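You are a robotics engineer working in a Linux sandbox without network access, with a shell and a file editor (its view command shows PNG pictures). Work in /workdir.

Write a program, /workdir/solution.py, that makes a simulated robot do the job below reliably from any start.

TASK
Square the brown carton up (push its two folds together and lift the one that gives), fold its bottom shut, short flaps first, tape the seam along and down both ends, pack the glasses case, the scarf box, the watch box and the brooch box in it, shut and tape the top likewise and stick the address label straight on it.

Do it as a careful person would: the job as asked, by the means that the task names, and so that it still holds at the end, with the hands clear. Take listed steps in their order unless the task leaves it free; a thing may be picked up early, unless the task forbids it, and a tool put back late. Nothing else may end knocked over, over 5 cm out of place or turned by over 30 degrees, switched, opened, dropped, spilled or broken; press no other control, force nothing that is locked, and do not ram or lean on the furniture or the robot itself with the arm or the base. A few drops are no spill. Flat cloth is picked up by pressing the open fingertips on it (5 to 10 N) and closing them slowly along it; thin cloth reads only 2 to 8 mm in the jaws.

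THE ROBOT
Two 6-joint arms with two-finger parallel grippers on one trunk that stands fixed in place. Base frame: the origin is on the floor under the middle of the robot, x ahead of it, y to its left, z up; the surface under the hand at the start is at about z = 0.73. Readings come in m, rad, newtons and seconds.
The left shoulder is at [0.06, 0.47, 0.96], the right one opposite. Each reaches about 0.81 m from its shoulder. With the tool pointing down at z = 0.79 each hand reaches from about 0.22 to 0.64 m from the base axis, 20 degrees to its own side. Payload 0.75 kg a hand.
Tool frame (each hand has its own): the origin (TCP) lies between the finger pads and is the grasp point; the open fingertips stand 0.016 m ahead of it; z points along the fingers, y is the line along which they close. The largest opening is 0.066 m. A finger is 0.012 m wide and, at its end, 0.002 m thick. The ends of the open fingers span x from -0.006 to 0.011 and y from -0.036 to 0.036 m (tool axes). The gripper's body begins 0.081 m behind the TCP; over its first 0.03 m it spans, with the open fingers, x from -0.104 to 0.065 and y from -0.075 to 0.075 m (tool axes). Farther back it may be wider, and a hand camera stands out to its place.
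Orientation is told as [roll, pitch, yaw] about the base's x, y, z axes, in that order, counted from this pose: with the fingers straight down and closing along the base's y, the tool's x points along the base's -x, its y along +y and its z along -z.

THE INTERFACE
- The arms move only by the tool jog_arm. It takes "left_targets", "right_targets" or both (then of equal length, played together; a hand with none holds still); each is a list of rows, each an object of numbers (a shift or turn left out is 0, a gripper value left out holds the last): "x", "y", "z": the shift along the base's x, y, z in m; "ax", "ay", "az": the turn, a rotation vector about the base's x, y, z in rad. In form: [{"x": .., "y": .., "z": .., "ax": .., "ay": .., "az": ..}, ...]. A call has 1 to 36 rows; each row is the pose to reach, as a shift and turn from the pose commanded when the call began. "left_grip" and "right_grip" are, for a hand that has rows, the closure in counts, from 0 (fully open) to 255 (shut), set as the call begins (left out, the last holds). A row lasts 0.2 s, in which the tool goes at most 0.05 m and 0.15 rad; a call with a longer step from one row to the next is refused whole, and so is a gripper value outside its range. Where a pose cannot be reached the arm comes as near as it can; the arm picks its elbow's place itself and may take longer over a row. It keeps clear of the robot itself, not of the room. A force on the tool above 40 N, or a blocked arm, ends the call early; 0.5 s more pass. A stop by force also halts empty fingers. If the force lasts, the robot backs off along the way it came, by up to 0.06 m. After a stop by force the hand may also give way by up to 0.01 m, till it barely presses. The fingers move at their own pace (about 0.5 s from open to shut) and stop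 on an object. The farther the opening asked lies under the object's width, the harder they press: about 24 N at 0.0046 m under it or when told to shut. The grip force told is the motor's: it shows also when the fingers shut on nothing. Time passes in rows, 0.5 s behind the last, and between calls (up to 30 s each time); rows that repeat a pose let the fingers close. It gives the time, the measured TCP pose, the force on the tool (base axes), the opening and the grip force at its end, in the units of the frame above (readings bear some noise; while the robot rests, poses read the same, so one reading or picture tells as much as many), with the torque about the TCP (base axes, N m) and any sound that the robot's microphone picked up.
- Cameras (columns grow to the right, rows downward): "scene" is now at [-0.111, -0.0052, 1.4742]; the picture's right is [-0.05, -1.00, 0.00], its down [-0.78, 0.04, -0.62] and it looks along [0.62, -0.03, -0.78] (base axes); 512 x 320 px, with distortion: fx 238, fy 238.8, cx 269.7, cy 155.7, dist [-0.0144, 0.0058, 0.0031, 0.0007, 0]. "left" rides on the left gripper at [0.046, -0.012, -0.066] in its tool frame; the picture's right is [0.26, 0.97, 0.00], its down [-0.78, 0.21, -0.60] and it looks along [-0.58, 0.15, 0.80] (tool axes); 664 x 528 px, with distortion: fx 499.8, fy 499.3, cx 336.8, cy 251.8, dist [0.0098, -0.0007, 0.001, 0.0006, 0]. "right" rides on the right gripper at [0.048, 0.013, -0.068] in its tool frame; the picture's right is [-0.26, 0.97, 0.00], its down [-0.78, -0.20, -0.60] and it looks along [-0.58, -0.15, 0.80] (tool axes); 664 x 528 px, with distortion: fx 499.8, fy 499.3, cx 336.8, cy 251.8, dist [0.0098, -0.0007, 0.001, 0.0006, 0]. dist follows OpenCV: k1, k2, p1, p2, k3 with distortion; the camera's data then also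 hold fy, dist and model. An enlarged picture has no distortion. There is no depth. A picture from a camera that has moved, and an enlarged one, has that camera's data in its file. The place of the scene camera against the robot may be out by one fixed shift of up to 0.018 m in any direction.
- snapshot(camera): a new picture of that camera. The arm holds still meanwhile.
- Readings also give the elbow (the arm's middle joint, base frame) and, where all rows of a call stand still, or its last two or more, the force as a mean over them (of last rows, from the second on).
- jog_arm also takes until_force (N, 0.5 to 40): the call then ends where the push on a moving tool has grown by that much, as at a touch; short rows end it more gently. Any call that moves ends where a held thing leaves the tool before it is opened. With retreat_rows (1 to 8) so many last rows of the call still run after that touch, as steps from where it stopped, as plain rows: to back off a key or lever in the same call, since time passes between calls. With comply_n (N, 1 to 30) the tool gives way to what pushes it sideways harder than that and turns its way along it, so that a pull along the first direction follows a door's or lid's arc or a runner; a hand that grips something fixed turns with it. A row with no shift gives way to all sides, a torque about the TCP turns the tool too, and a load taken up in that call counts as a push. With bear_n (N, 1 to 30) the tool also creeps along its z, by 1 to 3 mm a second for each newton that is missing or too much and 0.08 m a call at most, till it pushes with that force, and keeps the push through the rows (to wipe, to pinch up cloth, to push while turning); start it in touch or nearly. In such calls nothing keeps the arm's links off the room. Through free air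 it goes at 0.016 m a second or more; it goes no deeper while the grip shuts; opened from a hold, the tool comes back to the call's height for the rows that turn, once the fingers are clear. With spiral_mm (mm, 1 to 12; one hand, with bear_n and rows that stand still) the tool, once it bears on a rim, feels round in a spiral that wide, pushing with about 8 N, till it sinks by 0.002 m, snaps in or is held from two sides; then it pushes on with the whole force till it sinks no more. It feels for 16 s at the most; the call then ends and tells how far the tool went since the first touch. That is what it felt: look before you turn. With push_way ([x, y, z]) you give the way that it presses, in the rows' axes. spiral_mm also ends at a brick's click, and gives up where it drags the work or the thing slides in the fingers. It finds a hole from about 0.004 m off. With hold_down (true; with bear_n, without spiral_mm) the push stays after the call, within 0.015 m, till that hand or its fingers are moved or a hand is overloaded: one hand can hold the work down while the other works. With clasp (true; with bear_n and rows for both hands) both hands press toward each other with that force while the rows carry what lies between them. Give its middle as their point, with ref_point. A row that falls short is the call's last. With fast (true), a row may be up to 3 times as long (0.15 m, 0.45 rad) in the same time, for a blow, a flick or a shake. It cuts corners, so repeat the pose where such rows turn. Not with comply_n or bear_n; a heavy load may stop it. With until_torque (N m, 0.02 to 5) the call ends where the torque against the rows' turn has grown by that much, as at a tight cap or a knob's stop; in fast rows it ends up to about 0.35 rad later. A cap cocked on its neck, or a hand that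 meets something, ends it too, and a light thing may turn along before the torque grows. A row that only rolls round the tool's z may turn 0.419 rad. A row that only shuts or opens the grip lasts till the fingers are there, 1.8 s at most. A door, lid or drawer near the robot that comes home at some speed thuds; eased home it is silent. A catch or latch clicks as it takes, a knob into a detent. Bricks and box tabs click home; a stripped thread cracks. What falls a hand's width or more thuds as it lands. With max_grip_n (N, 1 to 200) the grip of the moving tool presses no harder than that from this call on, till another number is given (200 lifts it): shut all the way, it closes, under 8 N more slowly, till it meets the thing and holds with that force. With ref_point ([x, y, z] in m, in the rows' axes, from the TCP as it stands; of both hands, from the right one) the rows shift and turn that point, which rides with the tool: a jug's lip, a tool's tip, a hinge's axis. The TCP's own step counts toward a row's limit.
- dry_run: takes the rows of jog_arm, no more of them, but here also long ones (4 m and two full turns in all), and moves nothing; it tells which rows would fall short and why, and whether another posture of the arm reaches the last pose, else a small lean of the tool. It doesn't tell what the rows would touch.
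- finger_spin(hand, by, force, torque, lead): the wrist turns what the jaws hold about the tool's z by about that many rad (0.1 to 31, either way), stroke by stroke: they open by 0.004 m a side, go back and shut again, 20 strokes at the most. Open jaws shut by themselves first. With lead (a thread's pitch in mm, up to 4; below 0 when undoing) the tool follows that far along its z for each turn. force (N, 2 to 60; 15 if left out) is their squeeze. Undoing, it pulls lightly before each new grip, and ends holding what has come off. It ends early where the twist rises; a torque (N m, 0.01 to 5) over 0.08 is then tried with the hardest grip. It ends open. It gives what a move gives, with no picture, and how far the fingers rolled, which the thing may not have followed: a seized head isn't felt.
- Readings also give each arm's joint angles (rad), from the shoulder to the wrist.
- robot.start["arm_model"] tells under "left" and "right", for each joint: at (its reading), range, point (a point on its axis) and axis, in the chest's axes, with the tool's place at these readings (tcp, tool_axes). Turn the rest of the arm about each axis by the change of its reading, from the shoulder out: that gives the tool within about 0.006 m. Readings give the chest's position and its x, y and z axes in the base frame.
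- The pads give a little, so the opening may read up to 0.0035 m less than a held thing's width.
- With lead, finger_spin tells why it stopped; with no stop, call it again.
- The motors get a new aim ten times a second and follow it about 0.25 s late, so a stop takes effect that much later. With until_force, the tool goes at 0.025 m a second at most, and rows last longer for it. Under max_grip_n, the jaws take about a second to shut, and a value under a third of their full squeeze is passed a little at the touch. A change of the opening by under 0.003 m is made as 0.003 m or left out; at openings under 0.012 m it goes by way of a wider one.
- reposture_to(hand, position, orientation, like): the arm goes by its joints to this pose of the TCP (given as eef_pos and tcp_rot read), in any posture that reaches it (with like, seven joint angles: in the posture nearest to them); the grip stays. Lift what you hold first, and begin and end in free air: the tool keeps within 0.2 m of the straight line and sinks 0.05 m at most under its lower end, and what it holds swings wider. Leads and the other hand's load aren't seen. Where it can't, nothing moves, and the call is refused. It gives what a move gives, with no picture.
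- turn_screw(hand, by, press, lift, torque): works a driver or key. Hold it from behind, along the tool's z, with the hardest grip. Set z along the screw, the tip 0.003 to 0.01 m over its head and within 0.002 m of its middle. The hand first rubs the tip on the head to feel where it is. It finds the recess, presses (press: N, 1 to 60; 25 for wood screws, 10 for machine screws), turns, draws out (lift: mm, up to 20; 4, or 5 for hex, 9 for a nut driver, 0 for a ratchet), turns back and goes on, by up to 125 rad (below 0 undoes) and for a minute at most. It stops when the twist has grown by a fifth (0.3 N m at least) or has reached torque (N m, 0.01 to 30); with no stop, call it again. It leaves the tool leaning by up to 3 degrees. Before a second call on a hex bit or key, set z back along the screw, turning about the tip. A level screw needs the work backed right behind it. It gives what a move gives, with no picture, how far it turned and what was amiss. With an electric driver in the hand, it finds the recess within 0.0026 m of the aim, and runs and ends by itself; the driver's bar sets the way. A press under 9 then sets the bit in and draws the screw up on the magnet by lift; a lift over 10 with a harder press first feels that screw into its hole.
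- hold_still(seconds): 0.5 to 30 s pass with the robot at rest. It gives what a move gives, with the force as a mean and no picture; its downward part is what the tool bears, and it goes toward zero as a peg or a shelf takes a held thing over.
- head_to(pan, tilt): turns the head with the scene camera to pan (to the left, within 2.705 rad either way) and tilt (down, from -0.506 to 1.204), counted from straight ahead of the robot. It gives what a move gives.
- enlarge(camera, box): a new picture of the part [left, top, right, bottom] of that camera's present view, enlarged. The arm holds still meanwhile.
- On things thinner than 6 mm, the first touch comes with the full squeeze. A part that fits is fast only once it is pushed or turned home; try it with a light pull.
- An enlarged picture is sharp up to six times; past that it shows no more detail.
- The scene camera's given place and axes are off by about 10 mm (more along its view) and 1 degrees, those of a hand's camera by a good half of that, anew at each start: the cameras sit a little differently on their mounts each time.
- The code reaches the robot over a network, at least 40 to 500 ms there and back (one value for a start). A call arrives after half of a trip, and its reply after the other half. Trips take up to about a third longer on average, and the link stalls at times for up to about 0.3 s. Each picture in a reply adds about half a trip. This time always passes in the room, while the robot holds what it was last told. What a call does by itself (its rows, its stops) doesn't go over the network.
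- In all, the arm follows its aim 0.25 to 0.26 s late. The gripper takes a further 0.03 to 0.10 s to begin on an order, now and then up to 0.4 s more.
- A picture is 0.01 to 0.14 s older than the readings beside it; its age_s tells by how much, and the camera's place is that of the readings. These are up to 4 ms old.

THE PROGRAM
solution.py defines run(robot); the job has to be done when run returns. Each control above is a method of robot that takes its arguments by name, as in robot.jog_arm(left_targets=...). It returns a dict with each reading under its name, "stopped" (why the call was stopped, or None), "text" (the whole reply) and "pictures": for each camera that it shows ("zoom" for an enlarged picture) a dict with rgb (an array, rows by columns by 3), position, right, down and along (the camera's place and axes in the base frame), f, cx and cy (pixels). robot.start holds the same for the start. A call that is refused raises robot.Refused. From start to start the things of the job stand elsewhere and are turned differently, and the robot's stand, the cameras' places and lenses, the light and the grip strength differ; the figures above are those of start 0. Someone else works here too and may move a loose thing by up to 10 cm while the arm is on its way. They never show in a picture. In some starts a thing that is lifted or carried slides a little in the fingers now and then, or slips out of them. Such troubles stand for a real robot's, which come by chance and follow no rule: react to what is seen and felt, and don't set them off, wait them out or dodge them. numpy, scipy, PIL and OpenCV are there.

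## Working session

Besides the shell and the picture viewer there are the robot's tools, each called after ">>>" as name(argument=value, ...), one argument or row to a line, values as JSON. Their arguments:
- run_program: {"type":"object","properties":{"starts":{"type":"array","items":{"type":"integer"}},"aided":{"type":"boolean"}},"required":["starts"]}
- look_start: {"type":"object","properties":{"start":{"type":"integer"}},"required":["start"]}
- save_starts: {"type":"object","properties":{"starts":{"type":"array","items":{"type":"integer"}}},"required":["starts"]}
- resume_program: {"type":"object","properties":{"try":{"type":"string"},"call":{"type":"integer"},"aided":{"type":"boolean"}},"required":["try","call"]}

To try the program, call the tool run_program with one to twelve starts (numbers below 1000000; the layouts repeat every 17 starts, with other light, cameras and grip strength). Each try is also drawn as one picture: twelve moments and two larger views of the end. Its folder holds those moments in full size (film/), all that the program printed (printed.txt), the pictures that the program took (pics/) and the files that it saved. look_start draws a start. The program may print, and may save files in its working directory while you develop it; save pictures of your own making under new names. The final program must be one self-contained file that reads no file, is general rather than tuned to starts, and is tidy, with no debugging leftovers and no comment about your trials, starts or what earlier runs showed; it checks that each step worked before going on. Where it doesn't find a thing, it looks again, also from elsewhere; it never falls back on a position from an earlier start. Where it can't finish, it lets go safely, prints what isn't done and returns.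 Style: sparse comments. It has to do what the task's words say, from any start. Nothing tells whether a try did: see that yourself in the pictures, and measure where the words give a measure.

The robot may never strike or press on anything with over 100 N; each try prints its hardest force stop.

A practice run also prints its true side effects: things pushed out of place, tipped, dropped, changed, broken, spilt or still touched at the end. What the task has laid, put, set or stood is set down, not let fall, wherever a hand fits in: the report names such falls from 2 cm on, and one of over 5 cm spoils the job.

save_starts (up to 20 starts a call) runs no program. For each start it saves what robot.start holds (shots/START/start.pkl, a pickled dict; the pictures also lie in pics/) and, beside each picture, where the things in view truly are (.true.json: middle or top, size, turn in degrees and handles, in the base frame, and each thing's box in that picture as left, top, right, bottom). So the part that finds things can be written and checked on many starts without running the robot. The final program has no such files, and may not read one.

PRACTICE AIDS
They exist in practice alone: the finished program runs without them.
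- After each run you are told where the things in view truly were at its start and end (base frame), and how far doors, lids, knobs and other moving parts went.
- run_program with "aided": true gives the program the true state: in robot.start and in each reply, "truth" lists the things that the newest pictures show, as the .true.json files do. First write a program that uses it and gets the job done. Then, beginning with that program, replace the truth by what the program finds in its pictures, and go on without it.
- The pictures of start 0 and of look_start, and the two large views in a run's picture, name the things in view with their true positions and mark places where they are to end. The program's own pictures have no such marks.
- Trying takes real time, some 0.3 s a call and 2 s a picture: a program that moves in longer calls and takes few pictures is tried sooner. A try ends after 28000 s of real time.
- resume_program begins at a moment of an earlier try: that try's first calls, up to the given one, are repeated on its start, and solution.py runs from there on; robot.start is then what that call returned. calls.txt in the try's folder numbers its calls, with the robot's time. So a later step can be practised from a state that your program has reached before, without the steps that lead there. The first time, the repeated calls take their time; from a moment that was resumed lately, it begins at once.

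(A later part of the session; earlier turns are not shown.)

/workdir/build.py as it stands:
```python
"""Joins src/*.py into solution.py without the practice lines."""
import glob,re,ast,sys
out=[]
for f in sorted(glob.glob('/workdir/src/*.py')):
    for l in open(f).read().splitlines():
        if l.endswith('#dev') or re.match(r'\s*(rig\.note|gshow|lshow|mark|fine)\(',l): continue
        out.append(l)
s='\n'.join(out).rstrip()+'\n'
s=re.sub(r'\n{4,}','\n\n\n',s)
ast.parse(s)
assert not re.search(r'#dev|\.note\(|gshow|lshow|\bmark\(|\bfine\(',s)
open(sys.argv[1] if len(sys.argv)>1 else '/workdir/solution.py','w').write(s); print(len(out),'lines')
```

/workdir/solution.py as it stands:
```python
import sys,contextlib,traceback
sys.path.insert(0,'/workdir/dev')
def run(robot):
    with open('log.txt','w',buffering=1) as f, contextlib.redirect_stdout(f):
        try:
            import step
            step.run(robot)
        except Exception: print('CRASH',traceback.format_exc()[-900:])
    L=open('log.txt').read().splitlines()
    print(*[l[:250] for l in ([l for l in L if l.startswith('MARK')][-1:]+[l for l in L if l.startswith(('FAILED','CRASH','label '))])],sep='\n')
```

```bash
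cd /workdir; sed -n 30,143p runs/148_start132/log.txt | cut -c1-230; grep -m3 -n "right_grip_force" runs/148_start132/*.txt | cut -c1-200; cat dev/near.py
```

```text
MARK gun call 233 t=433.6
   r 0.5/3.2   hold 0.9 -7.6 match 0.86 0.44   arrived w21.8 n [123  18  92] rock 0.5 TRUE [122  19  95] err [ 5 -0 -2] axis [-5 -3] box [ 429 -165]
   r 0.4/3.4   pre w21.8 n [154   2 -57] rock 0.4 TRUE [157   4 -55] err [ 6 -0 -1] axis [-6 -0] box [ 429 -165]
   r 0.4/1.7   give -5.0   r 5.5/2.1   give 4.8   r 7.3/3.5   give -3.6   r 8.1/3.5   give 0.4   hold 2.7 -0.1 match 0.90 0.68    w23.5 n [136  13 -55] rock 8.1 TRUE [138  15 -54] err [ 4 -0  0] axis [-2 -3] box [ 429 -165]
   r 10.2/3.6   give -0.1   r 11.8/2.8   give -2.7   r 11.8/1.6   give -5.0   r 11.8/1.4   give -2.6   r 11.8/1.3   give -0.8   righted w27.2 n [136   4 -57] rock 11.8 TRUE [140 -16 -57] err [-8 -5  2] axis [10  5] box [ 428 -166]
   r 11.8/1.3   give -1.1   up w27.5 n [135   2  -3] rock 11.8 TRUE [138 -18  -3] err [-8 -5  2] axis [10  6] box [ 428 -166]
   [275]>> heard: rip
   r -2.2/3.4   pre w21.8 n [103   4  34] rock -2.2 TRUE [100   5  24] err [ 7 -0  1] axis [-6 -2] box [ 428 -165]
   r -1.2/3.4   give 9.3   r -1.1/3.4   give -0.5   hold -1.2 -0.0 match 0.85 0.46    w21.8 n [106  -3  16] rock -1.1 TRUE [98 -2 15] err [ 7 -0 -0] axis [-5 -0] box [ 428 -165]
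   r -0.3/3.4   give 0.1   righted w21.8 n [108   4  16] rock -0.3 TRUE [99  2 16] err [ 6 -1 -0] axis [-5 -1] box [ 428 -165]
   [294]>> heard: rip
   r 0.7/3.4   give 0.2   hold -0.6 -0.0 match 0.81 0.44    w21.8 n [84 -5 16] rock 0.7 TRUE [73 -5 14] err [ 7 -1 -1] axis [-5 -0] box [ 428 -165]
   r -0.4/3.4   give 0.8   righted w21.8 n [69  6 16] rock -0.4 TRUE [62  7 16] err [6 1 0] axis [-4 -2] box [ 428 -165]
   [307]>> heard: rip
   r 2.7/3.5   give -0.8   r 3.2/3.4   give -0.8   hold -0.5 -0.0 match 0.90 0.30    w21.8 n [35 -2 16] rock 3.2 TRUE [24 -3 15] err [ 6 -0 -1] axis [-4  0] box [ 428 -165]
   [318]>> heard: rip
   r 0.3/3.4   give 0.9   r -0.3/3.4   give 0.6   righted w21.8 n [19  1 16] rock -0.3 TRUE [12  3 15] err [ 6  1 -0] axis [-4 -2] box [ 428 -165]
   beside 31 50 0.22 0.4 [ 0.435 -0.168  0.   ]
   [330]>> heard: rip
   r 1.4/3.5   give -0.5   r 2.1/3.5   give -0.1   hold -1.0 -0.1 match 0.90 0.31    w21.8 n [-15  -8  16] rock 2.1 TRUE [-28 -11  15] err [ 5 -1 -2] axis [-4  1] box [ 428 -165]
   r 0.4/3.4   give -0.2   r 0.5/3.5   give 1.6   righted w21.8 n [-24   1  16] rock 0.5 TRUE [-33   6  16] err [ 7  1 -0] axis [-5 -3] box [ 428 -166]
   [345]>> heard: rip
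   r 2.8/3.5   give -0.7   [348]>> heard: rip
   r 3.1/3.5   give -1.4   hold -0.4 -0.1 match 0.88 0.32    w21.8 n [-75  -7  16] rock 3.1 TRUE [-91  -8  15] err [ 7 -0 -3] axis [-6  0] box [ 428 -166]
   r 0.5/3.4   give 1.9   r -0.5/3.4   give -0.2   righted w21.8 n [-86   0  16] rock -0.5 TRUE [-93   5  15] err [ 6  2 -0] axis [-4 -3] box [ 428 -166]
   [360]>> heard: rip
   hold 2.6 -0.1 match 0.73 0.29    w21.8 n [-152   11   12] rock -0.5 TRUE [-157    7   13] err [6 0 1] axis [-3 -4] box [ 428 -166]
   left at [-1.  0. -2.]
MARK off call 367 t=580.9
   r -5.6/3.4   pre w22.1 n [-158    3  -11] rock -5.6 TRUE [-157    2  -20] err [9 1 0] axis [6 0] box [ 428 -166]
   r -5.5/3.4   give -2.4   r -5.7/3.4   give -0.2   wall w22.1 n [-136   -0  -11] rock -5.7 TRUE [-138   -1  -22] err [10  1 -1] axis [ 5 -1] box [ 428 -166]
   r -5.7/2.0   give -1.5   wall w22.1 n [-136   -1  -34] rock -5.7 TRUE [-137  -25  -46] err [19 -7 -0] axis [-5 -9] box [ 428 -166]
   r -5.7/1.8   give -0.8   wall w22.1 n [-136   -0  -14] rock -5.7 TRUE [-137  -25  -26] err [20 -8 -0] axis [-5 -9] box [ 428 -166]
   r 5.4/2.0   give -5.0   r 5.4/2.0   give -5.0   r 5.4/1.9   give -5.0   r 5.4/1.8   give -5.0   r 5.4/1.9   give -0.8   wall w22.1 n [-136   -2  -38] rock 5.4 TRUE [-138  -31  -86] err [ 19  -9 -11] axis [-8 -7] box [ 428 -166]
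   r 5.4/2.0   give -0.9   wall w22.4 n [-136   -0  -14] rock 5.4 TRUE [-138  -30  -63] err [ 19  -9 -12] axis [-8 -7] box [ 428 -166]
   r 11.3/2.0   give -5.0   [403]>> heard: snap
   r 11.3/1.4   give -5.0   r 11.3/1.4   give -4.0   r 11.3/1.3   give -0.7   wall w22.4 n [-136   -1  -37] rock 11.3 TRUE [-138  -36 -105] err [ 18 -10 -18] axis [-10  -5] box [ 428 -166]
   r 11.3/1.6   give -3.5   r 11.3/1.6   give -2.6   r 11.3/1.5   give -2.1   r 11.3/1.6   give -3.0   r 11.3/1.6   give -2.6   r 11.3/1.5   give -3.0   r 11.3/1.5   give -1.9   wall w24.8 n [-136   -2  -64] rock 11.3 TRUE [-133  
   cells [0.02 0.03 0.02]
   cells [1. 1. 1. 1. 1. 1. 1. 1. 1. 1.]
   cells [0.05 0.03 0.04]
   beside 31 50 0.17 0.4 [ 0.436 -0.168  0.   ]
MARK gun call 455 t=704.0
   r -0.0/3.5   hold -1.8 0.1 match 0.91 0.44   arrived w19.4 n [122   3  94] rock -0.0 TRUE [114   4  98] err [ 3 -1 -3] axis [-3  1] box [ 428 -166]
   r 0.2/3.6   pre w19.4 n [154   4 -58] rock 0.2 TRUE [145   7 -51] err [ 5 -1 -4] axis [-3  1] box [ 428 -166]
   r 7.0/3.7   give 8.7   [470]>> heard: rip
   r 8.1/3.7   give -1.4   hold 0.8 0.0 match 0.91 0.74    w20.1 n [136   8 -54] rock 8.1 TRUE [137   9 -50] err [-0 -0 -3] axis [ 3 -1] box [ 428 -166]
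   [475]>> heard: rip
   r 9.3/3.7   give 1.8   [477]>> heard: rip, rip
   up w20.7 n [133   5   0] rock 9.3 TRUE [132   5   7] err [-0 -1 -4] axis [3 0] box [ 428 -166]
   [480]>> heard: snap
   r 4.2/3.7   pre w19.0 n [-91   3  35] rock 4.2 TRUE [-89  -2  37] err [ 2 -0 -3] axis [-0  0] box [ 428 -166]
   [485]>> heard: rip
   r 3.8/3.7   give -2.5   r 3.2/3.7   give -0.7   hold -1.1 0.1 match 0.97 0.33    w19.0 n [-93  -4  16] rock 3.2 TRUE [-95  -7  15] err [ 3 -1 -4] axis [-3  2] box [ 428 -166]
   r 2.8/3.7   give 1.0   righted w19.0 n [-91   1  16] rock 2.8 TRUE [-92  -3  15] err [ 2 -1 -4] axis [-1  1] box [ 428 -166]
   [497]>> heard: rip
   hold 1.3 0.2 match 0.90 0.26    w18.7 n [-155   12   16] rock 2.8 TRUE [-155    8   15] err [ 2 -0 -4] axis [-1 -2] box [ 428 -166]
   left at [-2. -1. -3.]
MARK off call 504 t=770.4
   r -0.6/3.6   pre w19.0 n [-158    4  -10] rock -0.6 TRUE [-154    2   -9] err [ 5 -0 -3] axis [4 4] box [ 428 -166]
   r -0.7/3.6   give -0.6   wall w19.0 n [-136    2  -10] rock -0.7 TRUE [-137   -1  -10] err [ 5 -0 -3] axis [4 4] box [ 428 -166]
   r 3.1/3.6   give -5.0   r 2.9/3.6   give -3.2   r 3.0/3.6   give -0.0   wall w19.0 n [-136    2  -33] rock 3.0 TRUE [-138  -26  -47] err [16 -9 -7] axis [-8 -5] box [ 428 -166]
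   r 2.8/3.6   give -0.1   wall w19.0 n [-136    2  -11] rock 2.8 TRUE [-138  -24  -25] err [16 -9 -7] axis [-8 -5] box [ 428 -166]
   r 2.5/3.6   give -0.1   wall w19.0 n [-136    2  -35] rock 2.5 TRUE [-138  -25  -48] err [16 -9 -7] axis [-8 -5] box [ 428 -166]
   r 2.4/3.6   give 0.1   wall w19.0 n [-136    2  -11] rock 2.4 TRUE [-138  -26  -24] err [16 -9 -7] axis [-8 -5] box [ 428 -166]
   r 2.3/3.5   give -0.5   wall w19.0 n [-136    2  -33] rock 2.3 TRUE [-138  -25  -48] err [17 -9 -7] axis [-8 -6] box [ 428 -166]
   r 2.2/3.5   give 0.4   wall w19.4 n [-136    2  -57] rock 2.2 TRUE [-138  -24  -71] err [17 -9 -7] axis [-8 -6] box [ 428 -166]
   [539]>> heard: snap
   cells [0.4  0.47 0.49]
   cells [1. 1. 1. 1. 1. 1. 1. 1. 1. 1.]
   cells [0.03 0.04 0.05]
   beside 24 50 0.27 0.4 [ 0.435 -0.167  0.   ]
MARK gun call 567 t=869.7
   r 0.2/3.7   hold -1.8 4.0 match 0.90 0.47   arrived w18.4 n [118  -6  94] rock 0.2 TRUE [111  -7  97] err [ 4 -1 -4] axis [-3  1] box [ 429 -166]
   r 0.1/3.7   pre w18.4 n [-91  -5  33] rock 0.1 TRUE [-99  -8  34] err [ 4 -1 -4] axis [-3  0] box [ 429 -166]
   [578]>> heard: rip
   r 1.5/3.7   give -2.0   hold -0.7 -0.1 match 0.96 0.34    w18.4 n [-88  -6  16] rock 1.5 TRUE [-101  -12   16] err [ 4 -2 -5] axis [-3  2] box [ 428 -166]
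   hold 1.2 0.0 match 0.90 0.29    w18.4 n [-151    1   13] rock 1.5 TRUE [-165   -7   12] err [ 3 -2 -5] axis [-3 -0] box [ 428 -166]
   left at [-0.  3. -3.]
MARK off call 590 t=907.2
   r 1.0/3.7   pre w18.4 n [-158   -4  -10] rock 1.0 TRUE [-161  -14  -23] err [ 4 -2 -5] axis [3 5] box [ 428 -166]
   r 0.7/3.7   give -5.0   r 1.1/3.7   give -1.7   wall w18.7 n [-136   -5   -8] rock 1.1 TRUE [-136  -18  -22] err [ 6 -3 -5] axis [1 3] box [ 429 -166]
   r 4.1/3.6   give -5.0   r 4.2/3.6   give -3.2   r 4.3/3.6   give -0.1   wall w18.4 n [-136   -5  -34] rock 4.3 TRUE [-137  -39  -59] err [ 15 -11  -8] axis [-9 -4] box [ 429 -166]
   r 4.2/3.6   give -0.5   wall w18.7 n [-136   -4  -10] rock 4.2 TRUE [-139  -36  -38] err [ 16 -11  -9] axis [-9 -4] box [ 429 -166]
   r 3.8/3.6   give 0.1   wall w18.7 n [-136   -3  -33] rock 3.8 TRUE [-138  -36  -60] err [ 16 -11  -8] axis [-9 -5] box [ 429 -166]
   r 3.2/3.6   give -0.2   wall w19.0 n [-136   -5  -11] rock 3.2 TRUE [-140  -40  -39] err [ 16 -11  -9] axis [-10  -4] box [ 429 -166]
   r 2.6/3.6   give -0.5   wall w19.4 n [-136   -6  -35] rock 2.6 TRUE [-139  -40  -62] err [ 16 -12  -8] axis [-10  -5] box [ 429 -166]
   [624]>> heard: snap
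   r 1.5/3.6   give -0.7   wall w20.1 n [-136   -8  -64] rock 1.5 TRUE [-139  -44  -89] err [ 17 -12  -8] axis [-11  -5] box [ 429 -166]
   cells [1. 1. 1. 1. 1. 1. 1. 1. 1. 1.]
   cells [0.04 0.03 0.05]
   beside 24 50 0.27 0.4 [ 0.435 -0.167  0.   ]
MARK gun call 656 t=1002.8
   r -0.6/3.4   hold 0.5 -4.3 match 0.93 0.46   arrived w21.8 n [118  17  94] rock -0.6 TRUE [118  16  98] err [ 0 -1 -2] axis [ 0 -1] box [ 429 -166]
   r -0.4/3.5   pre w21.8 n [-89  11  35] rock -0.4 TRUE [-89   6  38] err [ 2 -1 -1] axis [-1 -0] box [ 429 -166]
   [666]>> heard: rip
   r -0.2/3.4   give -4.0   r 0.3/3.4   give -0.1   hold -1.0 0.0 match 0.94 0.30    w21.8 n [-90   7  16] rock 0.3 TRUE [-94   1  16] err [ 3 -1 -3] axis [-2  1] box [ 429 -166]
   [673]>> heard: rip
   hold 1.0 0.0 match 0.89 0.26    w21.8 n [-152   13   14] rock 0.3 TRUE [-156    5   14] err [ 1 -1 -3] axis [-0 -0] box [ 429 -166]
   left at [-2.  4. -3.]
MARK off call 680 t=1040.8
   r -2.2/3.5   pre w21.8 n [-158    8  -11] rock -2.2 TRUE [-155    2  -16] err [ 5 -1 -2] axis [4 4] box [ 429 -166]
   [686]>> heard: rip
   r -2.2/1.7   give -5.0   r -2.2/1.7   give -1.1   wall w21.8 n [-136    6  -12] rock -2.2 TRUE [-138  -29  -23] err [ 19 -12  -4] axis [-10  -7] box [ 429 -166]
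   r -2.2/1.9   give -0.4   wall w21.8 n [-136    6  -34] rock -2.2 TRUE [-139  -28  -47] err [ 18 -12  -4] axis [-10  -7] box [ 429 -166]
   r -2.2/1.8   give -1.1   wall w21.8 n [-136    7  -12] rock -2.2 TRUE [-138  -26  -25] err [ 19 -11  -4] axis [-10  -7] box [ 429 -166]
   r -2.2/1.9   give -0.5   wall w22.1 n [-136    5  -35] rock -2.2 TRUE [-139  -30  -50] err [ 18 -12  -5] axis [-11  -7] box [ 429 -166]
   r -2.2/1.8   give -1.1   wall w22.4 n [-136    4  -12] rock -2.2 TRUE [-138  -31  -28] err [ 19 -12  -5] axis [-11  -7] box [ 429 -166]
   r -2.2/1.8   give -0.4   wall w22.4 n [-136    4  -34] rock -2.2 TRUE [-139  -31  -51] err [ 19 -12  -6] axis [-11  -7] box [ 429 -166]
   r -2.2/1.8   give -0.7   wall w22.4 n [-136    5  -59] rock -2.2 TRUE [-139  -31  -79] err [ 19 -12  -6] axis [-11  -7] box [ 429 -166]
   [712]>> heard: snap
   cells [1. 1. 1. 1. 1. 1. 1. 1. 1. 1.]
   cells [0.65 0.57 0.05]
taped: c=[0. 0. 0.] long=[1. 0. 0.] up=[0. 0. 1.] wall ? B ? ? ? ? T ? ? ? ?
import re,sys,glob
for run in sys.argv[2:]:
    t=open(glob.glob(f'/workdir/runs/{run}*/log.txt')[0]).read()
    for k,b in enumerate(t.split('MARK off')[1:][:int(sys.argv[1])]):
        b=b.split('MARK')[0]; o=[]
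        for l in b.splitlines():
            m=re.search(r'(pre|wall) w([\d.]+) n \[(.*?)\] rock (\S+) (?:TRUE \[(.*?)\] err \[(.*?)\] axis \[(.*?)\] box \[(.*?)\])?',l)
            g=''.join('/'+x for x in re.findall(r'give (\S+)',l))
            if g: o.append(g)
            if 'rip' in l: o.append('RIP')
            if m: o.append(f"{m[1][0]} r{m[4]} T({','.join((m[5] or '').split())}) ax({','.join((m[7] or '').split())}) |")
            if 'cells' in l: c=' '.join(l.split('cells')[1].split())
        print(run[-3:],k,b.split()[1],*o,c)
```

```bash
cd /workdir; sed -n 233,304p runs/148_start132/log.txt | cut -c1-230
```

```text
MARK gun call 1057 t=1722.2
   r -2.7/3.4   hold 0.5 -4.2 match 0.88 0.44   arrived w21.8 n [110  13  91] rock -2.7 TRUE [108  11  90] err [ 5 -0 -1] axis [-6 -2] box [ 421 -158]
   r -2.6/3.5   pre w21.8 n [153  -0 -60] rock -2.6 TRUE [149  -1 -60] err [ 4  0 -2] axis [-5 -0] box [ 421 -158]
   r 3.2/3.5   give 2.4   r 6.9/3.6   give 0.7   [1074]>> heard: rip
   r 7.9/3.7   give 0.4   hold 0.7 0.0 match 0.90 0.62    w22.4 n [136   7 -55] rock 7.9 TRUE [138   7 -58] err [ 4  0 -1] axis [-3 -2] box [ 421 -158]
   [1083]>> heard: rip
   r 11.8/3.7   give -1.6   [1086]>> heard: rip
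   r 11.8/1.5   give -5.0   [1088]>> heard: rip
   r 11.8/1.4   give -5.0   [1090]>> heard: rip
   r 11.8/1.4   give -4.3   [1092]>> heard: rip
   r 11.8/1.4   give -0.9   righted w28.2 n [136   4 -56] rock 11.8 TRUE [140 -15 -62] err [-7 -3  3] axis [6 3] box [ 421 -158]
   r 11.8/1.3   give -0.6   [1097]>> heard: snap, rip
   up w28.2 n [136   3  -5] rock 11.8 TRUE [139 -17 -10] err [-7 -3  3] axis [7 4] box [ 421 -158]
   [1099]>> heard: rip
   [1100]>> heard: snap
   r -2.5/3.4   pre w19.7 n [103   3  33] rock -2.5 TRUE [93 -0 17] err [ 8 -0 -0] axis [-10  -2] box [ 421 -158]
   [1105]>> heard: rip
   r -0.5/3.5   give 10.0   r -0.7/3.5   give 5.3   r -0.9/3.5   give -0.5   hold -1.0 -0.0 match 0.83 0.49    w19.7 n [100  -8  16] rock -0.9 TRUE [ 83 -10  15] err [ 9 -1 -2] axis [-11  -0] box [ 421 -158]
   r -0.9/3.5   give 0.2   righted w19.7 n [104   1  16] rock -0.9 TRUE [88 -4 15] err [ 8 -1 -2] axis [-7 -0] box [ 421 -158]
   [1121]>> heard: rip
   r 2.9/3.6   give 1.0   r 5.1/3.6   give -0.6   [1126]>> heard: rip
   r 5.1/3.6   give -2.0   r 5.5/3.6   give 0.9   hold -0.6 0.1 match 0.81 0.45    w19.7 n [81 -3 16] rock 5.5 TRUE [64 -7 15] err [ 8 -1 -2] axis [-9  0] box [ 421 -158]
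   r -1.3/3.5   give 1.4   r -3.7/3.4   give 0.5   r -3.7/3.4   give 0.6   righted w19.4 n [68  3 16] rock -3.7 TRUE [60 11 16] err [8 3 0] axis [-8 -5] box [ 421 -158]
   [1144]>> heard: rip
   r -3.3/3.5   give 0.6   hold 3.3 -0.0 match 0.87 0.30    w19.4 n [34  7 16] rock -3.3 TRUE [29  6 16] err [7 0 1] axis [-6 -4] box [ 421 -158]
   r -3.2/3.5   give -0.9   righted w19.4 n [33 -0 16] rock -3.2 TRUE [26 -1 16] err [ 8 -0  1] axis [-8 -2] box [ 421 -158]
   beside 24 50 0.4 0.41 [ 0.423 -0.158  0.   ]
   [1161]>> heard: rip, rip
   r -1.2/3.5   give -0.8   r -0.1/3.5   give -0.6   hold -0.3 0.0 match 0.86 0.37    w19.4 n [-11  -3  16] rock -0.1 TRUE [-23  -9  15] err [ 8 -1 -0] axis [-8  0] box [ 421 -158]
   r -1.7/3.5   give 1.4   r -1.6/3.5   give -0.9   righted w19.4 n [-24   2  16] rock -1.6 TRUE [-30   0  15] err [7 0 1] axis [-8 -2] box [ 421 -158]
   [1177]>> heard: rip, rip
   r -0.4/3.6   give 0.3   hold -0.1 0.0 match 0.80 0.36    w19.4 n [-66  -4  16] rock -0.4 TRUE [-77 -10  15] err [ 7 -1 -1] axis [-8  0] box [ 421 -158]
   r -2.4/3.5   give 0.6   r -2.4/3.5   give 0.1   righted w19.4 n [-79   1  16] rock -2.4 TRUE [-85  -1  15] err [6 0 1] axis [-7 -2] box [ 421 -158]
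   [1190]>> heard: rip
   hold 1.3 -0.0 match 0.80 0.29    w19.4 n [-153    6   14] rock -2.4 TRUE [-162    2   14] err [ 7 -1  0] axis [-7 -2] box [ 421 -158]
   left at [-2.  5. -3.]
MARK off call 1198 t=1877.8
   r -4.0/3.5   pre w19.4 n [-159    3  -11] rock -4.0 TRUE [-162   -1  -15] err [ 8 -1  1] axis [5 2] box [ 421 -158]
   r -4.0/3.5   give -5.0   r -4.1/3.5   give -3.6   r -1.0/3.4   give -5.0   r -0.8/3.4   give -5.0   r -0.8/3.4   give -0.5   wall w19.4 n [-136   -2  -11] rock -0.8 TRUE [-137  -28  -26] err [17 -7 -3] axis [-6 -3] box [ 421 -1
   r -0.9/3.4   give -0.3   wall w19.7 n [-136   -1  -35] rock -0.9 TRUE [-135  -26  -49] err [18 -7 -2] axis [-7 -4] box [ 421 -158]
   r -0.8/3.4   give -0.1   wall w19.7 n [-136   -0  -10] rock -0.8 TRUE [-137  -23  -27] err [18 -7 -3] axis [-6 -4] box [ 421 -158]
   r -1.6/3.3   give 0.0   wall w20.1 n [-136   -2  -35] rock -1.6 TRUE [-137  -25  -52] err [18 -7 -3] axis [-6 -4] box [ 421 -158]
   r -1.9/3.4   give 1.5   wall w20.1 n [-136    1  -11] rock -1.9 TRUE [-135  -24  -25] err [18 -7 -3] axis [-6 -4] box [ 421 -158]
   r -2.0/3.4   give -0.0   wall w20.1 n [-136   -1  -33] rock -2.0 TRUE [-137  -24  -49] err [18 -7 -3] axis [-6 -4] box [ 421 -158]
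   r 8.4/2.2   give -5.0   [1235]>> heard: snap
   r -0.5/3.5   give 4.6   r -1.9/3.4   give 1.5   wall w19.7 n [-136   -5  -61] rock -1.9 TRUE [-137  -26  -76] err [18 -6 -3] axis [-6 -4] box [ 421 -158]
   cells [0.63 0.55 0.25]
   cells [1. 1. 1. 1. 1. 1. 1. 1. 1. 1.]
   cells [0.04 0.04 0.37]
   beside 24 50 0.4 0.41 [ 0.423 -0.159  0.   ]
MARK gun call 1271 t=1983.9
   r 0.1/3.7   hold -2.3 1.2 match 0.88 0.45   arrived w19.0 n [118  -3  93] rock 0.1 TRUE [108  -5  93] err [ 4 -1 -4] axis [-6  1] box [ 421 -158]
   r -0.2/3.7   pre w18.4 n [-89   4  36] rock -0.2 TRUE [-99  -1  33] err [ 2 -0 -4] axis [-3 -0] box [ 421 -158]
   [1284]>> heard: rip
   r 1.1/3.7   give 2.1   r 0.8/3.8   give 0.2   hold 0.5 0.1 match 0.85 0.34    w18.4 n [-89  -0  16] rock 0.8 TRUE [-104   -8   15] err [ 5 -2 -5] axis [-6  1] box [ 421 -158]
   r 0.1/3.6   give -0.7   righted w18.4 n [-93   0  16] rock 0.1 TRUE [-105   -2   15] err [ 6 -1 -4] axis [-7  0] box [ 421 -158]
   hold 0.9 -0.0 match 0.77 0.25    w18.4 n [-150    4   13] rock 0.1 TRUE [-159    3   13] err [ 6 -1 -4] axis [-7 -1] box [ 421 -158]
   left at [-10.   5.  -3.]
MARK off call 1306 t=2033.0
   r 0.0/3.6   pre w18.4 n [-159    4  -11] rock 0.0 TRUE [-163    0  -17] err [ 5 -1 -4] axis [2 5] box [ 421 -158]
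   r -0.2/3.6   give -5.0   r -0.3/3.6   give -5.0   r -0.4/3.8   give -0.6   wall w18.4 n [-136    2   -9] rock -0.4 TRUE [-137   -3  -17] err [ 6 -2 -4] axis [1 4] box [ 421 -158]
   [1320]>> heard: rip
   r -0.4/3.6   give -0.8   wall w18.7 n [-136    2  -31] rock -0.4 TRUE [-135   -3  -39] err [ 6 -2 -4] axis [0 4] box [ 421 -158]
   r -0.5/3.6   give -0.6   wall w18.7 n [-136    2  -55] rock -0.5 TRUE [-136   -5  -64] err [ 6 -2 -4] axis [-0  4] box [ 421 -158]
   r -0.3/3.7   give -0.1   wall w18.7 n [-136    3  -31] rock -0.3 TRUE [-136   -5  -40] err [ 7 -2 -4] axis [-1  3] box [ 421 -158]
   r 2.2/3.5   give -5.0   r 3.0/3.6   give -4.8   r 2.6/3.6   give -0.0   wall w18.7 n [-136    3  -60] rock 2.6 TRUE [-136  -24  -76] err [16 -9 -7] axis [-12  -1] box [ 421 -158]
   r 2.2/3.6   give 0.0   wall w18.7 n [-136    1  -33] rock 2.2 TRUE [-137  -24  -50] err [17 -9 -7] axis [-12  -2] box [ 421 -158]
   r 0.7/3.5   give 0.1   r 0.2/3.5   give 0.8   wall w19.7 n [-136    2  -57] rock 0.2 TRUE [-138  -22  -75] err [17 -9 -7] axis [-12  -2] box [ 421 -158]
   [1348]>> heard: snap
   cells [1. 1. 1. 1. 1. 1. 1. 1. 1. 1.]
   cells [0.67 0.59 0.39]
taped: c=[0. 0. 0.] long=[1. 0. 0.] up=[0. 0. 1.] wall ? B ? ? ? ? T ? ? ? ?
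```

```bash
cd /workdir; python build.py; cp solution.py dev/solution_149.py; cp -r src src_149; wc -l solution.py; python -m pyflakes solution.py 2>&1 | head; grep -nE "open\(|imwrite|#dev|gshow|mark\(|\.note\(|truth" solution.py | head; grep -n "print(" solution.py
```

```text
2526 lines
2526 solution.py
python3.13: No module named pyflakes
1418:            print("Squaring again:", trouble)
1837:            print("Taking the tape gun again:", trouble)
2296:            print("Carrying on:", trouble)
2357:            print("Packing on:", trouble)
2515:            print("Trouble:", trouble)
2524:            print("Not done:", "; ".join(name for name, _ in STEPS[n:]))
2526:    print("The carton is packed, taped and labelled.")
```

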